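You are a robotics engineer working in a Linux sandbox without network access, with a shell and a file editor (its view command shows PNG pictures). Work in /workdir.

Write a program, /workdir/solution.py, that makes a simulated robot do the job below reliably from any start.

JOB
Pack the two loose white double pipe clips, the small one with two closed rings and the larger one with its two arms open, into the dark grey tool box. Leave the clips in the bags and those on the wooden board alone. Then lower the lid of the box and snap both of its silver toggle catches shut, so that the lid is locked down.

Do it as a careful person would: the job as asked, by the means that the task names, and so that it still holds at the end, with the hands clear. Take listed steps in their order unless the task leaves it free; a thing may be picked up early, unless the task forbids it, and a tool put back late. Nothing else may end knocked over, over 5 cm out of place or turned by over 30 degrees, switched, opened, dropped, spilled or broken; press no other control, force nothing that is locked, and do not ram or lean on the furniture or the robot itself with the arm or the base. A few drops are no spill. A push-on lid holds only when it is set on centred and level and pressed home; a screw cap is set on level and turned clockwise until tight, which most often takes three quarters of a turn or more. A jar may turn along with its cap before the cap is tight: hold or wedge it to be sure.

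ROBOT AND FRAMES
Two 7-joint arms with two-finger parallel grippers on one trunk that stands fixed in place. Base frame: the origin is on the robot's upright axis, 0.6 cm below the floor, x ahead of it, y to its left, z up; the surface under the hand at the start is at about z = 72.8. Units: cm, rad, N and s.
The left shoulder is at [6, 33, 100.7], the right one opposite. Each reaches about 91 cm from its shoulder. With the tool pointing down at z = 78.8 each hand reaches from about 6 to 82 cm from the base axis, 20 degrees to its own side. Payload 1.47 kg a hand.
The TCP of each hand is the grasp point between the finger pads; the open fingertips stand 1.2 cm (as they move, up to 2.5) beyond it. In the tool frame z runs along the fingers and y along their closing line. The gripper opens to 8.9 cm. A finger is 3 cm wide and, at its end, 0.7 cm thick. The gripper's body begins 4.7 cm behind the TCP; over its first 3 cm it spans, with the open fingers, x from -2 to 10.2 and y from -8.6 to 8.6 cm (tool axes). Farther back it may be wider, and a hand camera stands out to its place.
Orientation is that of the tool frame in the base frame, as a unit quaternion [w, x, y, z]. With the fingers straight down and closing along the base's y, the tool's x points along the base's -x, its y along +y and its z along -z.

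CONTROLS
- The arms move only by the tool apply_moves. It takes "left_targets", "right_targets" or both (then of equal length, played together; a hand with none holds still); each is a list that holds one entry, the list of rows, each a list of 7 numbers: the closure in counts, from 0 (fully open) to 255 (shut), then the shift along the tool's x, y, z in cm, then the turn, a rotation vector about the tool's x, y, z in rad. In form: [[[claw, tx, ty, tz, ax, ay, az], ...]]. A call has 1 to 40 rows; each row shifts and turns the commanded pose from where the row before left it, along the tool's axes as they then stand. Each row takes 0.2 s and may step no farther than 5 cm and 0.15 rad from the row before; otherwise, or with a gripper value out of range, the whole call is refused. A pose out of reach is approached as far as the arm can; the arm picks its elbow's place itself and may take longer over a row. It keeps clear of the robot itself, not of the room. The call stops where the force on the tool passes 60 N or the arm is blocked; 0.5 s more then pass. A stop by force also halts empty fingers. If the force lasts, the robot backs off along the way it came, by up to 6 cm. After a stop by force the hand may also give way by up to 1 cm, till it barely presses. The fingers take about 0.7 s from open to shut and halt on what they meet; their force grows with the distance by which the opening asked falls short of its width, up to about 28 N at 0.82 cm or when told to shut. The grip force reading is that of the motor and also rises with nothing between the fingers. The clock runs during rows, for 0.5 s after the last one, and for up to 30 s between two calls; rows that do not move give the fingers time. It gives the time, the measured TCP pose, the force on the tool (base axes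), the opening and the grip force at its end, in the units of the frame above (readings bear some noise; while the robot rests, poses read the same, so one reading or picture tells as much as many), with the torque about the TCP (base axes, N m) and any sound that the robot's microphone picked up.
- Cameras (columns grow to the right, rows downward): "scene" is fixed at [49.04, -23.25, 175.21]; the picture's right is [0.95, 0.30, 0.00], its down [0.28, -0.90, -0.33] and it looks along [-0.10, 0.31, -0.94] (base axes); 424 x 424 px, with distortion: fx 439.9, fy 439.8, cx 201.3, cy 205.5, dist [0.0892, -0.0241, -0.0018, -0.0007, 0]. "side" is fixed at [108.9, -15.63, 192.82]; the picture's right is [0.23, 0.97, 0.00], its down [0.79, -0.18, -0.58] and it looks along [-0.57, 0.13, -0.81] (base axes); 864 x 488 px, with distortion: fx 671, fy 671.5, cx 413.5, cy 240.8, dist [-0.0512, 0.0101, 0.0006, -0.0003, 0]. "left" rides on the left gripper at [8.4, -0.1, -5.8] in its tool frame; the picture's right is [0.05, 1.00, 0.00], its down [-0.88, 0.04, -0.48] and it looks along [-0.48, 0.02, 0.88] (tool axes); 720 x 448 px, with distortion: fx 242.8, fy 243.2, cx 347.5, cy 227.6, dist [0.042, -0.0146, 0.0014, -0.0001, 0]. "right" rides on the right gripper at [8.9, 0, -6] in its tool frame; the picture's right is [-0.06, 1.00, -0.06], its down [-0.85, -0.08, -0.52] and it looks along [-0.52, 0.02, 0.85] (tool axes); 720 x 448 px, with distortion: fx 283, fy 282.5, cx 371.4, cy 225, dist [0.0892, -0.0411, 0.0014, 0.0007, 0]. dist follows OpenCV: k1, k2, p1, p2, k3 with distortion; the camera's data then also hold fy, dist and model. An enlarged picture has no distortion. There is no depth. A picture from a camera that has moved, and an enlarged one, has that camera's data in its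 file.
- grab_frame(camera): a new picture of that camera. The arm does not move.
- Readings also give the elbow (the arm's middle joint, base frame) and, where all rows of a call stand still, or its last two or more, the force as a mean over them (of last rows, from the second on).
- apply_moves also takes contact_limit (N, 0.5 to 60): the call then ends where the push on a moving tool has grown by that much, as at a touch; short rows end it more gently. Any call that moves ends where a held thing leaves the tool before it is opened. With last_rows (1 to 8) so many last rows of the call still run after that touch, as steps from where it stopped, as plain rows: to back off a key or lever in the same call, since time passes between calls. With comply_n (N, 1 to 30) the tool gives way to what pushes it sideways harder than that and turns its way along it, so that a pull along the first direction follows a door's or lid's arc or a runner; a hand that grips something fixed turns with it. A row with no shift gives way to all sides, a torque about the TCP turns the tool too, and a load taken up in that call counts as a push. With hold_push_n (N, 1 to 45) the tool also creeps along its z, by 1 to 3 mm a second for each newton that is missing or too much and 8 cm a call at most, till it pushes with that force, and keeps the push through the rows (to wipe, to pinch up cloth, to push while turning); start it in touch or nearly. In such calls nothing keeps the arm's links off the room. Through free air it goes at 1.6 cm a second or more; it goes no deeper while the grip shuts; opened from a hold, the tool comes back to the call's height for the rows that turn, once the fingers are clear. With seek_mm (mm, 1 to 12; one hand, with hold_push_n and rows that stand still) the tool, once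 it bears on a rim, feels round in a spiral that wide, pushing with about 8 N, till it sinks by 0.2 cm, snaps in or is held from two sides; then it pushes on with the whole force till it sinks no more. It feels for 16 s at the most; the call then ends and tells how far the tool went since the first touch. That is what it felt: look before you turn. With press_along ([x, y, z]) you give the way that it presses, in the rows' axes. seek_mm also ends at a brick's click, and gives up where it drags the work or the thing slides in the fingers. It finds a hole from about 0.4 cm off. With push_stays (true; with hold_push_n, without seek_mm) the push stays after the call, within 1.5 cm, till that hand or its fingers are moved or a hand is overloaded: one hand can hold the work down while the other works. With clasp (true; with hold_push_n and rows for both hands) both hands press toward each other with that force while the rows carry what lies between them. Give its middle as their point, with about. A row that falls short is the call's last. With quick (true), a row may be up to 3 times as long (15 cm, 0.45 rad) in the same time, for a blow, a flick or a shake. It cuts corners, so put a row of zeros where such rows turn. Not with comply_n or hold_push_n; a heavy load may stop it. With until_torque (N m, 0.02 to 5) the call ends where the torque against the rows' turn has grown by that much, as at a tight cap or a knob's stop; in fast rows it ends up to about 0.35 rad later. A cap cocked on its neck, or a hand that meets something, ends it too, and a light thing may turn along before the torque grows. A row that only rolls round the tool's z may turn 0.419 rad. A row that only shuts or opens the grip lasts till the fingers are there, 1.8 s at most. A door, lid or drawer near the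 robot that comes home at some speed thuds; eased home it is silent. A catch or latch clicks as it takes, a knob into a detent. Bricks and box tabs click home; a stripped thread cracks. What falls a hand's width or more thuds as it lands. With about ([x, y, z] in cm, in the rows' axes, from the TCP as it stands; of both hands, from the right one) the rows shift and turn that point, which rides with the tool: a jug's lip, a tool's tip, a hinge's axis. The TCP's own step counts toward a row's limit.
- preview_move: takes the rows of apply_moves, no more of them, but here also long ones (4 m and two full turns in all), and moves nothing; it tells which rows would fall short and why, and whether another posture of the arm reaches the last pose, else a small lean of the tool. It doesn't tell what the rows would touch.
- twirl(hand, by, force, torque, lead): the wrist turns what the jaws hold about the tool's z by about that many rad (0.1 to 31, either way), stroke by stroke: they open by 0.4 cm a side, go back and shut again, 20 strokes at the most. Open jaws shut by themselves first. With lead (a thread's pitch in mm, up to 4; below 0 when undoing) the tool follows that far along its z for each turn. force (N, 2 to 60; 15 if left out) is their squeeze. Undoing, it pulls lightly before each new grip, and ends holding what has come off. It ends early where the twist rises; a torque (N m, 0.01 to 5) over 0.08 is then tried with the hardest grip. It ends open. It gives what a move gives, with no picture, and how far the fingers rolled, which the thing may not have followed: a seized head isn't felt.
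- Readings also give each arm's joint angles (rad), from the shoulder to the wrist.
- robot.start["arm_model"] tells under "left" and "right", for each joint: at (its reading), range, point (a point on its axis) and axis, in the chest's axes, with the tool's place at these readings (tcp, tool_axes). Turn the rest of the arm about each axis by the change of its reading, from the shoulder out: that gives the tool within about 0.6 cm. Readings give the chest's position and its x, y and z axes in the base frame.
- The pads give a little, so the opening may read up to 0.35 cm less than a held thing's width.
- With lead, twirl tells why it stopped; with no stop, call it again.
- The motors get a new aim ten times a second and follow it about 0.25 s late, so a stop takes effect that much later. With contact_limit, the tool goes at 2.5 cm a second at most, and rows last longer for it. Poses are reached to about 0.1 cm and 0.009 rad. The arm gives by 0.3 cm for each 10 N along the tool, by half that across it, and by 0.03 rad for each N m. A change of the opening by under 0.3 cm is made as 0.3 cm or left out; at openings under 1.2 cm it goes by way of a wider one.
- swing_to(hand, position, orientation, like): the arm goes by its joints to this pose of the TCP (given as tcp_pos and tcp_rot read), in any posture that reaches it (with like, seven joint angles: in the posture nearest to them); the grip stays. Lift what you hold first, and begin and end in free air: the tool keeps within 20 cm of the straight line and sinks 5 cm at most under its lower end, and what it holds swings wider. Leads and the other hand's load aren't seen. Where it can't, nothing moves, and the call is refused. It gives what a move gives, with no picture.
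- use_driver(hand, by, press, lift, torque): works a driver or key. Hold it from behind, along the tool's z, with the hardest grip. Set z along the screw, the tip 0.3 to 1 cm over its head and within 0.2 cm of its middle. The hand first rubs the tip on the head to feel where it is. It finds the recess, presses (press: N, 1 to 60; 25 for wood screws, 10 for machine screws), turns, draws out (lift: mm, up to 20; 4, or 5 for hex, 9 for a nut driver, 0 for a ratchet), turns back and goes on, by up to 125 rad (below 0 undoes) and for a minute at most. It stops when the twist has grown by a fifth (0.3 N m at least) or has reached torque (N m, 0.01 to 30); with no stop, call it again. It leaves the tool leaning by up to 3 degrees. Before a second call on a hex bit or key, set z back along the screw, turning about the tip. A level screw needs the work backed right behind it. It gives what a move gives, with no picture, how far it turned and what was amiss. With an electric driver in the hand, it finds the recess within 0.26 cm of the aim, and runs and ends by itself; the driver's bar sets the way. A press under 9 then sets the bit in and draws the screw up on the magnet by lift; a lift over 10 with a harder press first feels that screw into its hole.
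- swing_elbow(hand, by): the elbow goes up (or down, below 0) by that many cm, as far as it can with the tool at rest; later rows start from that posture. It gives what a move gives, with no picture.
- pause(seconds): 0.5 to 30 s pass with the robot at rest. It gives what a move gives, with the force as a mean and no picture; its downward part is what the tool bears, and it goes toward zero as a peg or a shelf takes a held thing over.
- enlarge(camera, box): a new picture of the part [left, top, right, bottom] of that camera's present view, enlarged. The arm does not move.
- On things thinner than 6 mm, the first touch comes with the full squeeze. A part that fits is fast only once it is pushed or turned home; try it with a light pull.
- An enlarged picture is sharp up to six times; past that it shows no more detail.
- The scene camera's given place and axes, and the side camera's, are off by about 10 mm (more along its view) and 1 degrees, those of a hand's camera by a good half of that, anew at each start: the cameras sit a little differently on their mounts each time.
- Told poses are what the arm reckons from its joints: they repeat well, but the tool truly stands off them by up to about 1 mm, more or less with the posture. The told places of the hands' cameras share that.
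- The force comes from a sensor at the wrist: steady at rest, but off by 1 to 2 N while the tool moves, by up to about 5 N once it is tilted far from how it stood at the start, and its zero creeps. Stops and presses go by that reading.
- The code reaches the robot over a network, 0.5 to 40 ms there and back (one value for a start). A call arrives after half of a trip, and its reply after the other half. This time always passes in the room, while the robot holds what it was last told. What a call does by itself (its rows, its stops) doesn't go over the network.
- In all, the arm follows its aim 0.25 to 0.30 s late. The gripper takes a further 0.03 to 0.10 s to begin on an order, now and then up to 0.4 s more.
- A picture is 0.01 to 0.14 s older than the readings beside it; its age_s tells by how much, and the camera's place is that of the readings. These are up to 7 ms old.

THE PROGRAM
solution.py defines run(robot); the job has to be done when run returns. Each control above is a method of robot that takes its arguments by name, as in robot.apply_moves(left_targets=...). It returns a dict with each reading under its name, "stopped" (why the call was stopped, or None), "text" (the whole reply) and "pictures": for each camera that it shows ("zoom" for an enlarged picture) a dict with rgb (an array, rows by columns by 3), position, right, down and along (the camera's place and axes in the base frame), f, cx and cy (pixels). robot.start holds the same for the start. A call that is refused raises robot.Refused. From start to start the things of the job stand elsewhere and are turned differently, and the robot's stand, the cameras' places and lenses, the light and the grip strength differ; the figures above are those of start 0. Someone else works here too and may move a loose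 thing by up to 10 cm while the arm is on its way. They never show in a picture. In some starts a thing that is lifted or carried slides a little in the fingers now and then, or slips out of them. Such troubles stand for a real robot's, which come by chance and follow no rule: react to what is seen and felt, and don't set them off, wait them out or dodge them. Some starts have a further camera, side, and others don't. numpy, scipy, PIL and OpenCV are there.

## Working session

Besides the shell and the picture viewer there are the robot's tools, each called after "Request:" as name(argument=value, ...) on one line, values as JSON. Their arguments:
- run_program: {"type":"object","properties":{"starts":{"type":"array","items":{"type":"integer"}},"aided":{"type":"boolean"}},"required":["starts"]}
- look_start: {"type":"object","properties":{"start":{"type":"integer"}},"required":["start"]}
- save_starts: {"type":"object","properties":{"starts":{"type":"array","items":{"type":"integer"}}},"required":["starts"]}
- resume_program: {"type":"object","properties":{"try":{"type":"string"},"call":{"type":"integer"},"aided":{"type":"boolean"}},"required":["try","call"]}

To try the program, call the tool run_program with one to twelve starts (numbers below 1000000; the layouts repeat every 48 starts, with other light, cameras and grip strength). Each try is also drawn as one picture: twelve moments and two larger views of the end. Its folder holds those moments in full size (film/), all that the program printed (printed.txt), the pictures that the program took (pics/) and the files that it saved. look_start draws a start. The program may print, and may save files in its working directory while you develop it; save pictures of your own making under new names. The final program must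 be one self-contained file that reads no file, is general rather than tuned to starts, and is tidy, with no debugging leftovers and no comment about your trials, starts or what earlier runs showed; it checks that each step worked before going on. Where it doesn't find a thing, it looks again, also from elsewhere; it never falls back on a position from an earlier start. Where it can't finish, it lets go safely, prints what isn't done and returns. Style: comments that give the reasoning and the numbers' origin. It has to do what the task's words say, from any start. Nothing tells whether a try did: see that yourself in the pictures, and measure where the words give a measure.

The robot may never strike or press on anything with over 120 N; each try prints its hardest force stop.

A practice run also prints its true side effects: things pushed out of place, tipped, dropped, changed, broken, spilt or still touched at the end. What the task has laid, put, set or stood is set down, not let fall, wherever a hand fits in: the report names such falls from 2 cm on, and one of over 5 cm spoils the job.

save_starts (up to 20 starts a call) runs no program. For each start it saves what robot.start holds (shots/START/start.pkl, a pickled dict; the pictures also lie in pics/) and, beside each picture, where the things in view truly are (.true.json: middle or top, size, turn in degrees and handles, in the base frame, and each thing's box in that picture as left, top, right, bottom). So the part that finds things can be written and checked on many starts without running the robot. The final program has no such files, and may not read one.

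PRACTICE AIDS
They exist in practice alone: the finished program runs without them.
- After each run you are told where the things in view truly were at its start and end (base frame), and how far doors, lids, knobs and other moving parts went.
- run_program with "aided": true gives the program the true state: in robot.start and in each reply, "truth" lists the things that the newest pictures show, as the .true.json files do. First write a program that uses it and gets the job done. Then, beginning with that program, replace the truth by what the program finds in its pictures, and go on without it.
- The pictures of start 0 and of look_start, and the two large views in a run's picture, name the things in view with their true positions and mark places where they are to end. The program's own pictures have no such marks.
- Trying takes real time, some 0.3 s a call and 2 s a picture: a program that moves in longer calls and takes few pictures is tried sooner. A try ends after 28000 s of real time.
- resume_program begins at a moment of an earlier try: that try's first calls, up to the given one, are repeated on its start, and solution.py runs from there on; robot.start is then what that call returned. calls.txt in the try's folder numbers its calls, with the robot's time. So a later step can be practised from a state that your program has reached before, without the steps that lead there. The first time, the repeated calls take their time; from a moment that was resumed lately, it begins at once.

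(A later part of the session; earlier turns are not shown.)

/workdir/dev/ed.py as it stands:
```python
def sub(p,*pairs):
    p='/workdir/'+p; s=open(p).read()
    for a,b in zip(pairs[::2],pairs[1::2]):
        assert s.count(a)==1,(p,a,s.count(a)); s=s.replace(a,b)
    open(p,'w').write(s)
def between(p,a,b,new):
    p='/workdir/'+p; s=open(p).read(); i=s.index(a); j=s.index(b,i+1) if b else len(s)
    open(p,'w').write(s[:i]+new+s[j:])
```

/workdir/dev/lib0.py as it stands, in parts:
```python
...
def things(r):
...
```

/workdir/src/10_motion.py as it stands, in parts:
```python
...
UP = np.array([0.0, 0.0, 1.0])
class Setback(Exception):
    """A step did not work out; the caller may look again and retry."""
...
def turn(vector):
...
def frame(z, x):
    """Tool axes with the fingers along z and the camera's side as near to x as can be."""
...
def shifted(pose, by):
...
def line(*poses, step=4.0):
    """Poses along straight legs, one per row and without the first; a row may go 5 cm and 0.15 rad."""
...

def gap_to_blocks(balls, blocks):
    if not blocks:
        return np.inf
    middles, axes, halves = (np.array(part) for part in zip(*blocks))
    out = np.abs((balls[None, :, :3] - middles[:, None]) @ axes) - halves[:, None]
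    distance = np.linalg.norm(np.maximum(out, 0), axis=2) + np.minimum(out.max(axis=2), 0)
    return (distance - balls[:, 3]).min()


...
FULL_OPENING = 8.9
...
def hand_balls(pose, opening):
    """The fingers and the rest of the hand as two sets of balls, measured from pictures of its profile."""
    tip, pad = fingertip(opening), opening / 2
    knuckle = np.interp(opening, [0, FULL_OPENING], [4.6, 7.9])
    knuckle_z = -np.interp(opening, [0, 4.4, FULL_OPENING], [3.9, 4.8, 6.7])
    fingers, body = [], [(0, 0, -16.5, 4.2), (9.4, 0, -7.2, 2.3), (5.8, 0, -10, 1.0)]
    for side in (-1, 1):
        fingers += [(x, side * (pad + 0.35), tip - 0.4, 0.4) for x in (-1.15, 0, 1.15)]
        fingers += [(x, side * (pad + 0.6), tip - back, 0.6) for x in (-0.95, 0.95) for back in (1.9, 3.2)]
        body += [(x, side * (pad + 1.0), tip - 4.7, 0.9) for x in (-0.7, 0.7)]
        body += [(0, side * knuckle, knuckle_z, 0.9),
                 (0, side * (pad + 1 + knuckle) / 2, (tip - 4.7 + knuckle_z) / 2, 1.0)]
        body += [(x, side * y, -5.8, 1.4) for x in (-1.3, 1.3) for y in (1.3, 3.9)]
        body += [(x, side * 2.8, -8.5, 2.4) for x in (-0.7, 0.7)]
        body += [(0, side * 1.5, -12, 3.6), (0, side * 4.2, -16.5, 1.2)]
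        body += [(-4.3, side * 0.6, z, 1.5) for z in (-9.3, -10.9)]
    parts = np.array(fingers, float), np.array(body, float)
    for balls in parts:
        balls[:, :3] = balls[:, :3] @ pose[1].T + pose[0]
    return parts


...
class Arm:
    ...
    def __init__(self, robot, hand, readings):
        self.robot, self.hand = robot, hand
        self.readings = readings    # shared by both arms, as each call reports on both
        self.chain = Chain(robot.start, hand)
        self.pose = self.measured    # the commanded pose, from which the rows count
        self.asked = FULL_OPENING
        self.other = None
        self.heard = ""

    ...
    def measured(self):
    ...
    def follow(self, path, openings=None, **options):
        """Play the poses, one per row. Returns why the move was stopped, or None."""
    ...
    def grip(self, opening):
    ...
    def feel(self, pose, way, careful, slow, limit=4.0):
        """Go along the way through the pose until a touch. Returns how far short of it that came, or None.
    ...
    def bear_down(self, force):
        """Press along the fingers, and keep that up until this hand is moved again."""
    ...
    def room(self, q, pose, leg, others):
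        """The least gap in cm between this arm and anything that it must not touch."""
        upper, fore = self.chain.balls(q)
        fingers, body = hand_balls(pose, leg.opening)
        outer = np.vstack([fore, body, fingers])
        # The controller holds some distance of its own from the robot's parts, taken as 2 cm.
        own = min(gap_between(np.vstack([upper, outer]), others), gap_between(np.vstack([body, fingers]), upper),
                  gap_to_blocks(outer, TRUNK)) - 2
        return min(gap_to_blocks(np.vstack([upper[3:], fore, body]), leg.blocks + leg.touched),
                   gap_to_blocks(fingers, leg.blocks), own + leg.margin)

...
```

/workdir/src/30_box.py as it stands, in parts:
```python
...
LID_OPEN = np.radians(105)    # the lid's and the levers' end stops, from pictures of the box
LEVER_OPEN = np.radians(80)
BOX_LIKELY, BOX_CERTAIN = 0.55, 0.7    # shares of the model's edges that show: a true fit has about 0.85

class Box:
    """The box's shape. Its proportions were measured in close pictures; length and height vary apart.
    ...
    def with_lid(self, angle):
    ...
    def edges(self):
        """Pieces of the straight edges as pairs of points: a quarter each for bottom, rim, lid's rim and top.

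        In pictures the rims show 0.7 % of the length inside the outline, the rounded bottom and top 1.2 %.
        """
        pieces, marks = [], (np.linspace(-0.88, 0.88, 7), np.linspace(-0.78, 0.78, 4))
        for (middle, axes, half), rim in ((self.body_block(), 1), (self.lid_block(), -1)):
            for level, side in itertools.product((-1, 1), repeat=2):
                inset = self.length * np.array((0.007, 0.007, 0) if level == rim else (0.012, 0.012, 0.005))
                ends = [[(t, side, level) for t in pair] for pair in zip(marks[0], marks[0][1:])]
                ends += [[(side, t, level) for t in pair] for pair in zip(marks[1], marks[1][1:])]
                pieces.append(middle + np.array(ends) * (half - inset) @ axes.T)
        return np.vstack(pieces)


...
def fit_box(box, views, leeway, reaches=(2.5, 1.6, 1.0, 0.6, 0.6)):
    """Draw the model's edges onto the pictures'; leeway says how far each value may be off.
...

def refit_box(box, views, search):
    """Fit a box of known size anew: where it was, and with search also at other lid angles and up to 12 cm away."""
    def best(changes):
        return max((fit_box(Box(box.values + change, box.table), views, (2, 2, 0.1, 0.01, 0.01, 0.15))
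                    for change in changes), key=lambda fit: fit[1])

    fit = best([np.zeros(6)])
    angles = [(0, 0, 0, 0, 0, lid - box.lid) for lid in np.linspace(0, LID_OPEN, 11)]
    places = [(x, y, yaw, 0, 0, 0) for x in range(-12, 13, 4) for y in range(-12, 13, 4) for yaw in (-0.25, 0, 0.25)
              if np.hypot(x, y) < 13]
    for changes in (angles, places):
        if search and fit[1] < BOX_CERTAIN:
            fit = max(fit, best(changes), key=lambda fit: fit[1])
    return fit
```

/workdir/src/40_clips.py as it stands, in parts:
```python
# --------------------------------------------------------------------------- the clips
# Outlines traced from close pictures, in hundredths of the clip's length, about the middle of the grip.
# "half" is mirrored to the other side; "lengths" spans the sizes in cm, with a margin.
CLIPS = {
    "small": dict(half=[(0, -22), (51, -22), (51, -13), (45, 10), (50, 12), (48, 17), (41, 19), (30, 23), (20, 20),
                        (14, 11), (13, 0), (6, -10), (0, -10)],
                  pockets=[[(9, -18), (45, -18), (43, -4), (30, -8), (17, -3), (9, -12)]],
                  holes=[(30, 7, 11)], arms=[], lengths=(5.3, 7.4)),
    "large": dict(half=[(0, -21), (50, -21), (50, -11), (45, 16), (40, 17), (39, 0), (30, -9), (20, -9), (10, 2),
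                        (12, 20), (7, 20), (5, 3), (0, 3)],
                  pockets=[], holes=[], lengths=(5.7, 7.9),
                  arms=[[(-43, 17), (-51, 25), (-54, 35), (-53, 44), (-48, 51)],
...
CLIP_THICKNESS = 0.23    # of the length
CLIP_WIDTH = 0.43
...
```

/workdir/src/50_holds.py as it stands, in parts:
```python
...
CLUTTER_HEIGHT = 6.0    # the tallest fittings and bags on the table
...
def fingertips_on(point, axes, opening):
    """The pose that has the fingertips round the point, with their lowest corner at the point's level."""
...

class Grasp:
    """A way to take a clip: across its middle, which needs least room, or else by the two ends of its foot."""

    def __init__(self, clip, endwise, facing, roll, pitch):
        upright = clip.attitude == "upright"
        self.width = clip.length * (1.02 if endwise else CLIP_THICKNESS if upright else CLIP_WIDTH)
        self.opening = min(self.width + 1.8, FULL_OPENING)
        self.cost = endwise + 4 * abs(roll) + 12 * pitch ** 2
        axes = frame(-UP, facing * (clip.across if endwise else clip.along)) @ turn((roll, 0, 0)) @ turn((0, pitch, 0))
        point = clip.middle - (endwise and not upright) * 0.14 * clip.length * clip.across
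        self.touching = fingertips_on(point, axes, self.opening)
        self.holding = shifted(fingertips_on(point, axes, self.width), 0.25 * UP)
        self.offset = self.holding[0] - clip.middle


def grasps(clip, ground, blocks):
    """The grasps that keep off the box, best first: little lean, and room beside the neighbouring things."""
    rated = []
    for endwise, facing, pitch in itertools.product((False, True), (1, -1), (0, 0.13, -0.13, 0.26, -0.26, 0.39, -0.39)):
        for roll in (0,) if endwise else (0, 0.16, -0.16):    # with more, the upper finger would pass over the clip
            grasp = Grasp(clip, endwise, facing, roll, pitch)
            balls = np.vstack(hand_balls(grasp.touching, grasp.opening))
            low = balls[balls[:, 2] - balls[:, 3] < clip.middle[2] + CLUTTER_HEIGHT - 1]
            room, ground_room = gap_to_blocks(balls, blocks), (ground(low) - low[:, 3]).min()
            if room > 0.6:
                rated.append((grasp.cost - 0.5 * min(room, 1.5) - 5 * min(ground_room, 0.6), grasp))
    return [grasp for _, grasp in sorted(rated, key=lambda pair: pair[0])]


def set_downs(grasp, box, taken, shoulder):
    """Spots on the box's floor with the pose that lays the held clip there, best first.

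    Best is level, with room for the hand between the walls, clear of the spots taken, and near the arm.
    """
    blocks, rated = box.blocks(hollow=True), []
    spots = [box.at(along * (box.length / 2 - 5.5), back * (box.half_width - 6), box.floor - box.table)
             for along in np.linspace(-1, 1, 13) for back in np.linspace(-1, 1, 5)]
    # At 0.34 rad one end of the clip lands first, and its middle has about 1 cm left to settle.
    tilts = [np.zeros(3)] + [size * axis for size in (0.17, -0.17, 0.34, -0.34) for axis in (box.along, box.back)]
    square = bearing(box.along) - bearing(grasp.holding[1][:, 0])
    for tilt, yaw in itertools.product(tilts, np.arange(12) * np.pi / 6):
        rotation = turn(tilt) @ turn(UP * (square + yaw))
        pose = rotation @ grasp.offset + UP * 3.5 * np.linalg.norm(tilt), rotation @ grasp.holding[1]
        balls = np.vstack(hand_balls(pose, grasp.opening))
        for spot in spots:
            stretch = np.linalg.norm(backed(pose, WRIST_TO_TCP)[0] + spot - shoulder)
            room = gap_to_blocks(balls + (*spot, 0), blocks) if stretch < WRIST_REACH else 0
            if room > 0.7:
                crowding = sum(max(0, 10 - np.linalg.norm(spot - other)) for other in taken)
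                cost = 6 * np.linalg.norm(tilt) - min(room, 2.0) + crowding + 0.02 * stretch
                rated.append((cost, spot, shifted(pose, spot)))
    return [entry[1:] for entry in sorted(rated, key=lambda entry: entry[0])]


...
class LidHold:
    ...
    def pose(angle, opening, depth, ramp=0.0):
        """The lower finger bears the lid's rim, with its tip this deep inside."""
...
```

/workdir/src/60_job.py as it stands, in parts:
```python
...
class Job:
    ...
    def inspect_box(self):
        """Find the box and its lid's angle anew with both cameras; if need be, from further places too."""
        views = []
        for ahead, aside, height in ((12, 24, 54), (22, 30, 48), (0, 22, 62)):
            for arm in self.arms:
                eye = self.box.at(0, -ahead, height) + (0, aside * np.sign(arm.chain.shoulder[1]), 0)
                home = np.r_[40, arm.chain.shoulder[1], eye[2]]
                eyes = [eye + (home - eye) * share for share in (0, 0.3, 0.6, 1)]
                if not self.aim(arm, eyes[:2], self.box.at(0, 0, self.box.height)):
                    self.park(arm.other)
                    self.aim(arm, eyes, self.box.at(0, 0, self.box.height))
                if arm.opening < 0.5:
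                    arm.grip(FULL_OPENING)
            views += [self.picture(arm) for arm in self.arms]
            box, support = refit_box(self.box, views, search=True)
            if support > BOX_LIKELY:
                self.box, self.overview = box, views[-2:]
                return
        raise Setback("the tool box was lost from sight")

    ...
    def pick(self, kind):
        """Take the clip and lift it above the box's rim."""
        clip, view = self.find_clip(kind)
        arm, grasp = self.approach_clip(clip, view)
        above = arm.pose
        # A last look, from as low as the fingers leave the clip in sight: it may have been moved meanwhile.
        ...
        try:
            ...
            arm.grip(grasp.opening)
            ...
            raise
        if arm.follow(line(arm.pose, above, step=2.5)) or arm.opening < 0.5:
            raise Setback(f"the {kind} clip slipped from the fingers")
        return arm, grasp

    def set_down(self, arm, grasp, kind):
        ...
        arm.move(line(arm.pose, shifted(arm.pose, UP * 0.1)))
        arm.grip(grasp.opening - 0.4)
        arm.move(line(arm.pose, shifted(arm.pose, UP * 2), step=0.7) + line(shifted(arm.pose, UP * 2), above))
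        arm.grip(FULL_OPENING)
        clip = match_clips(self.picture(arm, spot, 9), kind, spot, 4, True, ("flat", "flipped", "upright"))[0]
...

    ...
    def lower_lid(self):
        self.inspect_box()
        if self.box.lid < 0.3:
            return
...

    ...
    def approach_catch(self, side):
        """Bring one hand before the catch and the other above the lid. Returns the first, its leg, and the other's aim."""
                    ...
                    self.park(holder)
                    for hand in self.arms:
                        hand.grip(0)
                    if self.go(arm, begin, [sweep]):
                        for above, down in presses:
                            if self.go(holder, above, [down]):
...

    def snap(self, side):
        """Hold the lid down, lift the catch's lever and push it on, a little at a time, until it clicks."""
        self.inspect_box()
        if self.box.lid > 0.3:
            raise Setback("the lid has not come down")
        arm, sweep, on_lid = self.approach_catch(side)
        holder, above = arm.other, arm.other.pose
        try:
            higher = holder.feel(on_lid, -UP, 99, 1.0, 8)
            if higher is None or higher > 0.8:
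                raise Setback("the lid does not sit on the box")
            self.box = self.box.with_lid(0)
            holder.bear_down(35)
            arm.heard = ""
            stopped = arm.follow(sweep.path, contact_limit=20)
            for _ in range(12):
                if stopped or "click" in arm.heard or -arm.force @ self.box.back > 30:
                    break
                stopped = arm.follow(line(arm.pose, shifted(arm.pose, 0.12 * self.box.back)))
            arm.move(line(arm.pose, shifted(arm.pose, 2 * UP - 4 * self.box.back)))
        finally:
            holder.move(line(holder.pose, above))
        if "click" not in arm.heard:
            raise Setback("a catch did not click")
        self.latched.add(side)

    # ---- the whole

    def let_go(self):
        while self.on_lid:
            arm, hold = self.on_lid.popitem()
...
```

```bash
cd /workdir && python3 - <<'E'
import sys; sys.path.insert(0,'dev')
from ed import *
sub('src/30_box.py','''        In pictures the rims show 0.7 % of the length inside the outline, the rounded bottom and top 1.2 %.
        """
        pieces, marks = [], (np.linspace(-0.88, 0.88, 7), np.linspace(-0.78, 0.78, 4))
''','''        In pictures open rims show 0.7 % of the length inside the outline, the rounded bottom and top 1.2 %.
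        """
        pieces, marks = [], (np.linspace(-0.88, 0.88, 7), np.linspace(-0.78, 0.78, 4))
        wall = 0.007 if self.lid > LID_DOWN else 0
''','(0.007, 0.007, 0) if level','(wall, wall, 0) if level',
'''BOX_LIKELY, BOX''','''LID_DOWN = 0.3    # below this angle no finger fits under the lid, and what is left is done by pressing
BOX_LIKELY, BOX''')
between('src/30_box.py','def refit_box(',None,'''def refit_box(box, views, search):
    """Fit a box of known size anew: as it was, and with search also at other lid angles and up to 12 cm away."""
    def best(places, lids):
        return max((fit_box(Box(box.values + (*place, 0, 0, lid - box.lid), box.table), views,
                            (2, 2, 0.1, 0.01, 0.01, 0.15)) for place in places for lid in lids), key=lambda fit: fit[1])

    here = [(0, 0, 0)]
    around = [(x, y, yaw) for x in range(-12, 13, 4) for y in range(-12, 13, 4) for yaw in (-0.5, -0.25, 0, 0.25, 0.5)
              if np.hypot(x, y) < 13]
    fit = best(here, [box.lid])
    for places, lids in ((here, np.linspace(0, LID_OPEN, 11)), (around, [box.lid]), (around, [0])):
        if search and fit[1] < BOX_CERTAIN:
            fit = max(fit, best(places, lids), key=lambda fit: fit[1])
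    return fit
''')
sub('src/40_clips.py','holes=[(30, 7, 11)], arms=[], lengths=(5.3, 7.4)),','holes=[(30, 7, 11)], arms=[], lengths=(5.3, 7.4), grips=(-30, 30)),',
'pockets=[], holes=[], lengths=(5.7, 7.9),','pockets=[], holes=[], lengths=(5.7, 7.9), grips=(0,),',
'''# Outlines traced from close pictures, in hundredths of the clip's length, about the middle of the grip.
# "half" is mirrored to the other side; "lengths" spans the sizes in cm, with a margin.
''','''# Outlines traced from close pictures, in hundredths of the clip's length; "half" is mirrored to the other side.
# "lengths" spans the sizes in cm, with a margin. "grips" are the places along the clip where the pads bear
# with their faces: between the small clip's rings, a pad's edges would wedge in.
''')
between('src/50_holds.py','class Grasp:','def set_downs(','''class Grasp:
    """A way to take a clip: across at a place along it, which needs least room, or (None) by its foot's two ends."""

    def __init__(self, clip, place, facing, roll, pitch):
        upright, endwise = clip.attitude == "upright", place is None
        self.width = clip.length * (1.02 if endwise else CLIP_THICKNESS if upright else CLIP_WIDTH)
        self.opening = min(self.width + 1.8, FULL_OPENING)
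        self.cost = endwise + 4 * abs(roll) + 12 * pitch ** 2
        axes = frame(-UP, facing * (clip.across if endwise else clip.along)) @ turn((roll, 0, 0)) @ turn((0, pitch, 0))
        aside = -0.14 * clip.across * (not upright) if endwise else place / 100 * clip.along
        self.touching = fingertips_on(clip.middle + aside * clip.length, axes, self.opening)
        self.holding = fingertips_on(clip.middle + aside * clip.length + 0.25 * UP, axes, self.width)
        self.offset = self.holding[0] - clip.middle
        self.load = np.array([[*(clip.along * share * clip.length + UP - self.offset) @ axes, 2.0]
                              for share in (-0.35, 0.35)])


def grasps(clip, ground, blocks):
    """The grasps that keep off the box, best first: little lean, and room beside the neighbouring things."""
    rated = []
    places, pitches = (*CLIPS[clip.kind]["grips"], None), (0, 0.13, -0.13, 0.26, -0.26, 0.39, -0.39)
    for place, facing, pitch in itertools.product(places, (1, -1), pitches):
        for roll in (0,) if place is None else (0, 0.16, -0.16):    # with more, the upper finger passes over the clip
            grasp = Grasp(clip, place, facing, roll, pitch)
            balls = np.vstack(hand_balls(grasp.touching, grasp.opening))
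            low = balls[balls[:, 2] - balls[:, 3] < clip.middle[2] + CLUTTER_HEIGHT - 1]
            room, ground_room = gap_to_blocks(balls, blocks), (ground(low) - low[:, 3]).min()
            # Of equal grasps, take the one with the clip toward the hand's camera.
            hiding = 0.01 * grasp.offset @ grasp.holding[1][:, 0]
            if room > 0.6:
                rated.append((grasp.cost + hiding - 0.5 * min(room, 1.5) - 5 * min(ground_room, 0.6), grasp))
    return [grasp for _, grasp in sorted(rated, key=lambda pair: pair[0])]


''')
sub('src/10_motion.py','''        self.other = None
''','''        self.grasp = None    # how it holds a clip, if it does
        self.other = None
''','''        outer = np.vstack([fore, body, fingers])
''','''        if self.grasp:
            body = np.vstack([body, placed(self.grasp.load, pose)])
        outer = np.vstack([fore, body, fingers])
''','''    parts = np.array(fingers, float), np.array(body, float)
    for balls in parts:
        balls[:, :3] = balls[:, :3] @ pose[1].T + pose[0]
    return parts
''','''    return placed(np.array(fingers), pose), placed(np.array(body), pose)
''','''def gap_to_blocks(''','''def placed(balls, pose):
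    """Balls given in the tool's frame, in the base frame."""
    return np.column_stack([balls[:, :3] @ pose[1].T + pose[0], balls[:, 3]])


def gap_to_blocks(''')
between('src/60_job.py','    def snap(self','    # ---- the whole','''    def snap(self, side):
        """Hold the lid down, lift the catch's lever and push it on, a little at a time, until it clicks."""
        self.inspect_box()
        if self.box.lid > LID_DOWN:
            raise Setback("the lid has not come down")
        arm, sweep, on_lid = self.approach_catch(side)
        holder, above, back = arm.other, arm.other.pose, self.box.back
        try:
            higher = holder.feel(on_lid, -UP, 99, 1.0, 8)
            if higher is None or higher > 0.8:
                raise Setback("the lid does not sit on the box")
            self.box = self.box.with_lid(0)
            holder.bear_down(40)
            arm.heard = ""
            stopped = arm.follow(sweep.path, contact_limit=20)
            # Arm and holder give by some mm for each step, so the push ends by its force or by the true travel.
            for _ in range(30):
                beyond = (arm.measured[0] - sweep.path[-1][0]) @ back
                if "click" in arm.heard or abs(beyond) > 1.5 or -arm.force @ back > 48:
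                    break
                arm.follow(line(arm.pose, shifted(arm.pose, 0.2 * back)))
            if "click" in arm.heard:
                self.latched.add(side)
            arm.follow(line(arm.pose, shifted(arm.pose, 2 * UP - 6 * back)))
        finally:
            holder.follow(line(holder.pose, shifted(above, 3 * UP)))    # the press has sunk its aim by about that
        if side not in self.latched:
            raise Setback("a catch did not click")

''')
sub('src/60_job.py','''            stopped = arm.follow(sweep.path, contact_limit=20)
''','''            arm.follow(sweep.path, contact_limit=20)
''','if self.box.lid < 0.3:','if self.box.lid < LID_DOWN:',
'''                    for hand in self.arms:
                        hand.grip(0)
''','''                    for hand in self.arms:
                        if hand.asked > 0:
                            hand.grip(0)
''','''        if arm.follow(line(arm.pose, above, step=2.5)) or arm.opening < 0.5:
            raise Setback(f"the {kind} clip slipped from the fingers")
''','''        if arm.follow(line(arm.pose, above, step=2.5)) or arm.opening < 0.5:
            raise Setback(f"the {kind} clip slipped from the fingers")
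        arm.grasp = grasp
''','''        arm.grip(grasp.opening - 0.4)
''','''        arm.grip(grasp.opening - 0.4)
        arm.grasp = None
''','''            if arm.opening < 0.5:
                arm.grip(FULL_OPENING)

    def attempt''','''            if arm.opening < 0.5:
                arm.grip(FULL_OPENING)
                arm.grasp = None

    def attempt''')
E
python3 dev/e_closed.py 010 011 | head -6; python3 dev/e_plan.py 0 7 27 | cut -c1-200; python3 dev/build.py dev/w_log.py
```

```text
010_start0 s105:0.89[+0.0 +0.2 -0.3] s105:0.83[-0.0 +0.1 -0.5] I105:0.93[-0.2 +0.1 -0.5] s105:0.85[-0.0 +0.2 -0.6] I-0:0.89[-0.1 -0.1 -0.0] I-0:0.79[+0.1 +0.1 -1.9]
010_start35 s105:0.67[+0.0 -0.0 +0.3] s105:0.63[+0.1 +0.0 +0.2] I105:0.87[-0.1 +0.1 -0.2] s105:0.67[-0.2 -0.0 +0.1] I-0:0.34[-6.0 -4.3 +61.0] I-0:0.23[-6.3 -3.9 +63.5]
010_start5 s105:0.84[+0.0 +0.0 -0.4] s105:0.87[-0.0 -0.1 -0.3] I105:0.82[-0.2 +0.1 -0.5] s105:0.82[+0.1 +0.1 +0.0] I-0:0.88[-0.1 -0.1 +0.9] I-0:0.77[+0.1 -0.1 -4.5]
011_start0 s105:0.81[+0.0 +0.1 -0.3] s105:0.87[-0.0 +0.1 -0.6] I105:0.93[-0.1 +0.0 -0.6] s105:0.87[+0.0 +0.1 -0.5] I-0:0.90[-0.0 -0.1 -0.2] I-0:0.91[-0.0 -0.1 -0.4]
011_start35 s105:0.67[-0.0 -0.1 +0.4] s105:0.63[+0.1 -0.1 +0.6] I105:0.88[-0.1 +0.0 -0.2] s105:0.64[-0.2 +0.1 +0.5] I-0:0.70[+0.0 -0.1 +0.5] I-0:0.80[+0.0 -0.1 +0.1]
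011_start7 s105:0.83[-0.0 +0.1 +0.0] s105:0.84[-0.0 +0.1 +0.0] I105:0.89[+0.1 +0.1 +0.5] s105:0.91[+0.2 +0.0 +0.1] I-0:0.89[+0.1 -0.1 -0.6] I-0:0.90[+0.1 -0.1 -0.6]
0 [52. 15.] 7 r0.0 r0.0 d10 r-clamp(-1.0,0.0,-1.0) l(0.6,-0.0)h0.28,0.1,0.0 r(0.6,-0.2)h0.28,0.1,0.0 T157 cpu6
7 [50. -6.] 156 r0.0 r0.0 d10 l-clamp(-1.0,0.0,-1.0) r(0.1,0.3)h0.28,0.1,0.0 r(0.5,0.0)h0.28,0.1,0.0 T149 cpu4
27 [53. 37.] 14 r0.2 r0.6 d3 l-pinch(1.0,0.6,1.0,1.15) r-clamp(-1.0,0.0,-1.0) r(0.6,-0.0)h0.28,0.1,0.0 r(0.4,-0.5)h0.28,0.1,0.2 T147 cpu5
```

Request:
run_program(starts=[3,19,23,27,30,34], aided=true)

```text
start 3: the program ran to its end; ended at 264 s after 130 calls; force stops 0; side effects: none; picture: runs/013_start3/film.png
truly, at the start (base frame, cm): small double pipe clip middle [52.4, -25.4, 79.1], turned 15.0 degrees; tool box top [46.7, 5.4, 78.8], turned -86.0 degrees; large double pipe clip middle [50.7, -32.8, 79.2], turned 75.0 degrees; tool box lid middle [65.4, 6.7, 101.2], turned to 105.0 degrees (shut 0.0, open 105.0); left tool box catch middle [31.4, 16.7, 87.7], turned to 80.0 degrees (shut 0.0, open 80.0); right tool box catch middle [33.2, -8.1, 87.7], turned to 80.0 degrees (shut 0.0, open 80.0); tool box middle [46.7, 5.4, 84.3], turned -86.0 degrees
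truly, at the end (base frame, cm): small double pipe clip middle [46.3, -8.7, 79.5], turned 64.0 degrees; tool box top [47.4, 5.5, 78.8], turned -85.0 degrees; large double pipe clip middle [47.4, 2.4, 79.6], turned -115.0 degrees; tool box lid middle [46.9, 5.4, 94.3], turned to -0.0 degrees (shut 0.0, open 105.0); left tool box catch middle [34.0, 16.8, 90.4], turned to 0.0 degrees (shut 0.0, open 80.0); right tool box catch middle [36.1, -8.0, 90.4], turned to 0.0 degrees (shut 0.0, open 80.0)
truly, parts that move: tool box lid turns from 0 (shut) to 105 (open) degrees: 105 at the start, -0 to 105 on the way, -0 at the end; left tool box catch turns from 0 (shut) to 80 (open) degrees: 80 at the start, 0 to 80 on the way, 0 at the end; right tool box catch turns from 0 (shut) to 80 (open) degrees: 80 at the start, 0 to 80 on the way, 0 at the end; large loose clip right lid turns from 0 (shut) to 150 (open) degrees: 70 at the start, 70 to 70 on the way, 70 at the end; small loose clip left lid turns from 0 (shut) to 150 (open) degrees: -0 at the start, -0 to -0 on the way, -0 at the end; large clip jaw turns from -5 (shut) to 20 (open) degrees: -5 at the start, -5 to -5 on the way, -5 at the end; large clip jaw turns from -5 (shut) to 20 (open) degrees: -5 at the start, -5 to -5 on the way, -5 at the end; small loose clip right lid turns from 0 (shut) to 150 (open) degrees: -0 at the start, -0 to -0 on the way, -0 at the end
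Trying again: the right hand did not get to its aim (it fell short).
Done.

start 19: the program ran to its end; ended at 233 s after 112 calls; force stops 0; side effects: none; picture: runs/013_start19/film.png
truly, at the start (base frame, cm): small double pipe clip middle [58.9, -17.2, 71.5], turned -109.0 degrees; tool box top [49.3, 27.9, 71.2], turned -80.0 degrees; large double pipe clip middle [46.6, -31.5, 71.6], turned 64.0 degrees; tool box lid middle [65.5, 30.8, 91.2], turned to 105.0 degrees (shut 0.0, open 105.0); left tool box catch middle [34.9, 36.3, 79.4], turned to 80.0 degrees (shut 0.0, open 80.0); right tool box catch middle [38.7, 15.1, 79.4], turned to 80.0 degrees (shut 0.0, open 80.0)
truly, at the end (base frame, cm): small double pipe clip middle [51.3, 19.2, 71.9], turned -111.0 degrees; tool box top [50.1, 28.0, 71.2], turned -80.0 degrees; large double pipe clip middle [45.8, 29.6, 71.9], turned -170.0 degrees; tool box lid middle [49.7, 27.9, 85.4], turned to -0.0 degrees (shut 0.0, open 105.0); left tool box catch middle [37.7, 36.8, 81.9], turned to 0.0 degrees (shut 0.0, open 80.0); right tool box catch middle [41.3, 15.6, 81.9], turned to 0.0 degrees (shut 0.0, open 80.0)
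truly, parts that move: tool box lid turns from 0 (shut) to 105 (open) degrees: 105 at the start, -0 to 105 on the way, -0 at the end; left tool box catch turns from 0 (shut) to 80 (open) degrees: 80 at the start, 0 to 80 on the way, 0 at the end; right tool box catch turns from 0 (shut) to 80 (open) degrees: 80 at the start, 0 to 80 on the way, 0 at the end; large loose clip left lid turns from 0 (shut) to 150 (open) degrees: 97 at the start, 97 to 97.2 on the way, 97.2 at the end; large clip jaw turns from -5 (shut) to 20 (open) degrees: -5 at the start, -5 to -5 on the way, -5 at the end; large clip jaw turns from -5 (shut) to 20 (open) degrees: -5 at the start, -5 to -5 on the way, -5 at the end; large loose clip right lid turns from 0 (shut) to 150 (open) degrees: 70 at the start, 69.7 to 70 on the way, 69.7 at the end; small loose clip right lid turns from 0 (shut) to 150 (open) degrees: -0 at the start, -0 to -0 on the way, -0 at the end
Done.

start 23: the program ran to its end; ended at 346 s after 135 calls; force stops 0; side effects: none; picture: runs/013_start23/film.png
truly, at the start (base frame, cm): small double pipe clip middle [44.2, -18.1, 79.8], turned 100.0 degrees; tool box top [49.5, 12.9, 79.5], turned -90.0 degrees; large double pipe clip middle [47.0, -34.0, 79.8], turned 164.0 degrees; tool box lid middle [68.7, 12.8, 103.3], turned to 105.0 degrees (shut 0.0, open 105.0); left tool box catch middle [34.7, 25.4, 89.7], turned to 80.0 degrees (shut 0.0, open 80.0); right tool box catch middle [34.6, 0.5, 89.7], turned to 80.0 degrees (shut 0.0, open 80.0)
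truly, at the end (base frame, cm): small double pipe clip middle [46.8, 1.8, 80.2], turned -63.0 degrees; tool box top [50.5, 12.9, 79.5], turned -93.0 degrees; large double pipe clip middle [47.4, 13.2, 80.3], turned -33.0 degrees; tool box lid middle [50.0, 13.0, 97.1], turned to -0.0 degrees (shut 0.0, open 105.0); left tool box catch middle [38.8, 26.0, 92.7], turned to 0.0 degrees (shut 0.0, open 80.0); right tool box catch middle [37.5, 1.2, 92.7], turned to 0.0 degrees (shut 0.0, open 80.0)
truly, parts that move: tool box lid turns from 0 (shut) to 105 (open) degrees: 105 at the start, -0 to 105 on the way, -0 at the end; left tool box catch turns from 0 (shut) to 80 (open) degrees: 80 at the start, 0 to 80 on the way, 0 at the end; right tool box catch turns from 0 (shut) to 80 (open) degrees: 80 at the start, 0 to 80 on the way, 0 at the end; small loose clip left lid turns from 0 (shut) to 150 (open) degrees: -0 at the start, -0 to -0 on the way, -0 at the end; small loose clip right lid turns from 0 (shut) to 150 (open) degrees: -0 at the start, -0 to -0 on the way, -0 at the end; small clip jaw turns from -5 (shut) to 20 (open) degrees: -5 at the start, -5 to -5 on the way, -5 at the end; small clip jaw turns from -5 (shut) to 20 (open) degrees: -5 at the start, -5 to -5 on the way, -5 at the end; large loose clip right lid turns from 0 (shut) to 150 (open) degrees: 70 at the start, 70 to 70 on the way, 70 at the end
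Trying again: a catch did not click.
Done.

start 27: the program ran to its end; ended at 323 s after 98 calls; force stops 0; side effects: tool box tipped; clip15 on the floor; clip22 on the floor; tool box on the floor; tool box was pushed out of place; tool box was dropped, not set down; picture: runs/013_start27/film.png
truly, at the start (base frame, cm): small double pipe clip middle [49.0, -22.7, 78.7], turned 51.0 degrees; tool box top [53.4, 37.4, 78.4], turned -76.0 degrees; large double pipe clip middle [71.5, -25.9, 78.8], turned 80.0 degrees; tool box lid middle [70.6, 41.8, 100.1], turned to 105.0 degrees (shut 0.0, open 105.0); left tool box catch middle [37.3, 45.2, 87.5], turned to 80.0 degrees (shut 0.0, open 80.0); right tool box catch middle [43.1, 22.9, 87.5], turned to 80.0 degrees (shut 0.0, open 80.0)
truly, at the end (base frame, cm): small double pipe clip middle [16.4, 31.4, 1.1], turned 104.0 degrees; tool box top [-48.7, 97.6, 11.8], turned 116.0 degrees; large double pipe clip middle [7.2, 28.8, 1.2], turned 63.0 degrees; tool box lid middle [-64.5, 89.8, 12.0], turned to 9.9 degrees (shut 0.0, open 105.0); left tool box catch middle [-52.0, 84.3, 26.5], turned to 75.9 degrees (shut 0.0, open 80.0); right tool box catch middle [-64.4, 103.7, 22.8], turned to 0.0 degrees (shut 0.0, open 80.0)
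truly, parts that move: tool box lid turns from 0 (shut) to 105 (open) degrees: 105 at the start, 9.9 to 105 on the way, 9.9 at the end; left tool box catch turns from 0 (shut) to 80 (open) degrees: 80 at the start, 75.9 to 80 on the way, 75.9 at the end; right tool box catch turns from 0 (shut) to 80 (open) degrees: 80 at the start, 0 to 80 on the way, 0 at the end; small loose clip right lid turns from 0 (shut) to 150 (open) degrees: -0 at the start, -0 to -0 on the way, -0 at the end; small clip jaw turns from -5 (shut) to 20 (open) degrees: -5 at the start, -5 to -5 on the way, -5 at the end; small loose clip left lid turns from 0 (shut) to 150 (open) degrees: -0 at the start, -0 to -0 on the way, -0 at the end; small clip jaw turns from -5 (shut) to 20 (open) degrees: -5 at the start, -5 to -5 on the way, -5 at the end; small clip jaw turns from -5 (shut) to 20 (open) degrees: -5 at the start, -5 to -5 on the way, -5 at the end
Trying again: the lid was not gripped.
Trying again: the tool box was lost from sight.
Not finished: the tool box was lost from sight.

start 30: the program ran to its end; ended at 326 s after 145 calls; force stops 0; side effects: none; picture: runs/013_start30/film.png
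truly, at the start (base frame, cm): small double pipe clip middle [61.9, -27.8, 82.5], turned -51.0 degrees; tool box top [59.5, 8.5, 82.2], turned -90.0 degrees; large double pipe clip middle [44.7, -24.8, 82.5], turned -56.0 degrees; tool box lid middle [79.7, 8.6, 107.3], turned to 105.0 degrees (shut 0.0, open 105.0); left tool box catch middle [43.9, 21.3, 93.1], turned to 80.0 degrees (shut 0.0, open 80.0); right tool box catch middle [44.1, -4.6, 93.1], turned to 80.0 degrees (shut 0.0, open 80.0)
truly, at the end (base frame, cm): small double pipe clip middle [57.2, -2.2, 83.0], turned 121.0 degrees; tool box top [60.4, 8.3, 82.2], turned -89.0 degrees; large double pipe clip middle [57.3, 8.5, 83.0], turned -29.0 degrees; tool box lid middle [59.9, 8.3, 101.0], turned to -0.0 degrees (shut 0.0, open 105.0); left tool box catch middle [47.3, 21.1, 96.3], turned to 0.0 degrees (shut 0.0, open 80.0); right tool box catch middle [47.7, -4.8, 96.3], turned to 0.0 degrees (shut 0.0, open 80.0)
truly, parts that move: tool box lid turns from 0 (shut) to 105 (open) degrees: 105 at the start, -0 to 105 on the way, -0 at the end; left tool box catch turns from 0 (shut) to 80 (open) degrees: 80 at the start, 0 to 80 on the way, 0 at the end; right tool box catch turns from 0 (shut) to 80 (open) degrees: 80 at the start, 0 to 80 on the way, 0 at the end; small clip jaw turns from -5 (shut) to 20 (open) degrees: -5 at the start, -5 to -5 on the way, -5 at the end; small loose clip left lid turns from 0 (shut) to 150 (open) degrees: -0 at the start, -0 to -0 on the way, -0 at the end; small loose clip right lid turns from 0 (shut) to 150 (open) degrees: -0 at the start, -0 to -0 on the way, -0 at the end; small clip jaw turns from -5 (shut) to 20 (open) degrees: -5 at the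 start, -5 to -5 on the way, -5 at the end; large loose clip right lid turns from 0 (shut) to 150 (open) degrees: 70 at the start, 70 to 70 on the way, 70 at the end
Done.

start 34: the program ran to its end; ended at 272 s after 117 calls; force stops 0; side effects: none; picture: runs/013_start34/film.png
truly, at the start (base frame, cm): small double pipe clip middle [51.2, -36.0, 74.0], turned 170.0 degrees; tool box top [50.4, 2.0, 73.7], turned 86.0 degrees; large double pipe clip middle [49.4, -22.3, 74.1], turned 67.0 degrees; tool box lid middle [33.8, 3.2, 94.3], turned to 105.0 degrees (shut 0.0, open 105.0); left tool box catch middle [62.3, -9.7, 82.5], turned to 80.0 degrees (shut 0.0, open 80.0); right tool box catch middle [63.9, 11.7, 82.5], turned to 80.0 degrees (shut 0.0, open 80.0); tool box middle [50.4, 2.0, 79.1], turned 86.0 degrees
truly, at the end (base frame, cm): small double pipe clip middle [48.4, -7.4, 74.4], turned -63.0 degrees; tool box top [51.3, 1.5, 73.7], turned 87.0 degrees; large double pipe clip middle [51.7, 4.0, 74.4], turned 57.0 degrees; tool box lid middle [51.8, 1.5, 88.9], turned to -0.0 degrees (shut 0.0, open 105.0); left tool box catch middle [61.4, -9.8, 85.1], turned to 0.0 degrees (shut 0.0, open 80.0); right tool box catch middle [62.7, 11.6, 85.1], turned to 0.0 degrees (shut 0.0, open 80.0)
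truly, parts that move: tool box lid turns from 0 (shut) to 105 (open) degrees: 105 at the start, -0 to 105 on the way, -0 at the end; left tool box catch turns from 0 (shut) to 80 (open) degrees: 80 at the start, 0 to 80 on the way, 0 at the end; right tool box catch turns from 0 (shut) to 80 (open) degrees: 80 at the start, 0 to 80 on the way, 0 at the end; large loose clip right lid turns from 0 (shut) to 150 (open) degrees: 70 at the start, 70 to 70 on the way, 70 at the end; small clip jaw turns from -5 (shut) to 20 (open) degrees: -5 at the start, -5 to -5 on the way, -5 at the end; small loose clip right lid turns from 0 (shut) to 150 (open) degrees: -0 at the start, -0 to -0 on the way, -0 at the end; large loose clip left lid turns from 0 (shut) to 150 (open) degrees: 97 at the start, 97 to 97 on the way, 97 at the end; small loose clip left lid turns from 0 (shut) to 150 (open) degrees: -0 at the start, -0 to -0 on the way, -0 at the end
Trying again: a catch did not click.
Done.
```

```bash
cd /workdir && cat > dev/lg.sh <<'E'
#!/bin/bash
# usage: lg.sh run from-pattern n
awk "/$2/{f=1} f" /workdir/runs/$1/log.txt | grep -v "picture\|approach_catch/grip\|raise_elbow" | sed "${4:-s/ [SL]=[^ ]*//g}" | sed 's/  */ /g; s/\[ /[/g; s/the force on the tool changed by/F/' | cut -c1-170 | head -$3
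E
chmod +x dev/lg.sh; dev/lg.sh 013_start27 'lower_lid' 26
```

```text
54 t106 lower_lid/inspect_box/aim L 3 [38.65 50.69 125.43] F [0.1 0. 0.3] op 8.88 
55 t108 lower_lid/inspect_box/aim R 8 [40.62 12.05 121.42] F [-4.8 0. 1.2] op 8.84 
 > refit_box [53.46 37.46 14.57 41.04 12.06 104.69] z78.06 sup 0.89 (0.1s)
58 t113 lower_lid/park/aim R 15 [34.42 -38.94 127.16] F [-5.1 0.8 1.1] op 8.84 
60 t116 lower_lid/approach_lid L 8 [59.1 59.75 110.66] F [-0.5 -0.3 0.5] op 8.88 
 > refit_box [53.43 37.56 14.84 41.05 12.08 105.54] z78.06 sup 0.70 (0.1s)
63 t118 lower_lid/take_lid/grip L 1 [59.07 59.76 110.67] F [-0.4 -0.4 0.4] op 3.0 
64 t121 lower_lid/take_lid L 4 [62.9 60.75 106.09] F [0. 0. 0.8] op 3.0 
65 t122 lower_lid/take_lid/grip L 1 [62.84 60.7 106.07] F [-2.1 0.8 0.8] op 0.63 
66 t127 lower_lid/swing_lid L 10 [52.31 57.84 105.36] F [-0.4 -0.5 3.8] op 0.53 B=53.7,37.0,-73.0,0 lid=69.3
67 t132 lower_lid/approach_lid R 18 [66.12 13.77 106.86] F [-5.8 0.6 0.2] op 8.84 lid=69.4
68 t132 lower_lid/take_lid/grip R 1 [66.11 13.75 106.86] F [-5.4 0.7 0.5] op 8.84 
69 t135 lower_lid/take_lid R 4 [65.17 19.09 106.84] F [-2.6 -4.8 0. ] op 8.93 B=53.9,37.3,-72.0,0 lid=69.1
70 t137 lower_lid/take_lid/grip R 1 [65.8 18.53 106.86] F [-0.1 -13.8 0.5] op 2.69 B=54.1,38.4,-72.0,0 lid=66.6
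## Trying again: the lid was not gripped.
71 t138 let_go/grip R 1 [64.92 19.41 106.77] F [-4.6 -2.9 -0.7] op 8.97 B=54.8,37.7,-70.0,0 lid=67.0
72 t140 let_go R 7 [66.18 13.72 106.84] F [-5.6 1. 0.8] op 8.88 B=54.9,37.7,-70.0,0 lid=66.9
73 t141 let_go/grip L 1 [52.07 58.27 105.12] F [-0.3 -0.1 -0.7] op 3.0 lid=59.7
74 t143 let_go L 6 [46.57 56.52 106.15] F [1.3 0.5 -2.6] op 3.0 B=53.8,37.5,-67.0,0 lid=56.2
75 t147 lower_lid/inspect_box/aim L 17 [38.75 50.73 125.64] F [-0.1 -0.1 0.8] op 2.96 B=32.4,43.7,-97.0,0 lid=105.0 cr=79.0
76 t152 lower_lid/inspect_box/aim R 21 [40.07 12.31 121.45] F [-5.2 0. 1.3] op 8.88 cr=78.8
 > refit_box [40.61 42.35 -7.97 41.04 12.06 -9.23] z78.06 sup 0.54 (37.7s)
79 t183 lower_lid/inspect_box/aim L 3 [31.56 52.82 120.83] F [-0.3 -0.3 0.9] op 3.0 cr=78.7 B=31.0,43.5,-97.0,15
80 t190 lower_lid/inspect_box/aim R 32 [32.79 5.39 115.8 ] F [-5.9 0.2 1.3] op 8.88 B=32.3,43.6,-97.0,0 cr=77.7 B=30.9,43.4,-97.0,15
 > refit_box [50.55 41.08 -7.21 41.04 12.07 -3.34] z78.06 sup 0.41 (47.7s)
83 t222 lower_lid/inspect_box/aim L 5 [44.28 46.2 132.65] F [-0.5 0. 0.7] op 3.0 B=32.3,43.6,-97.0,0 cr=76.9
```

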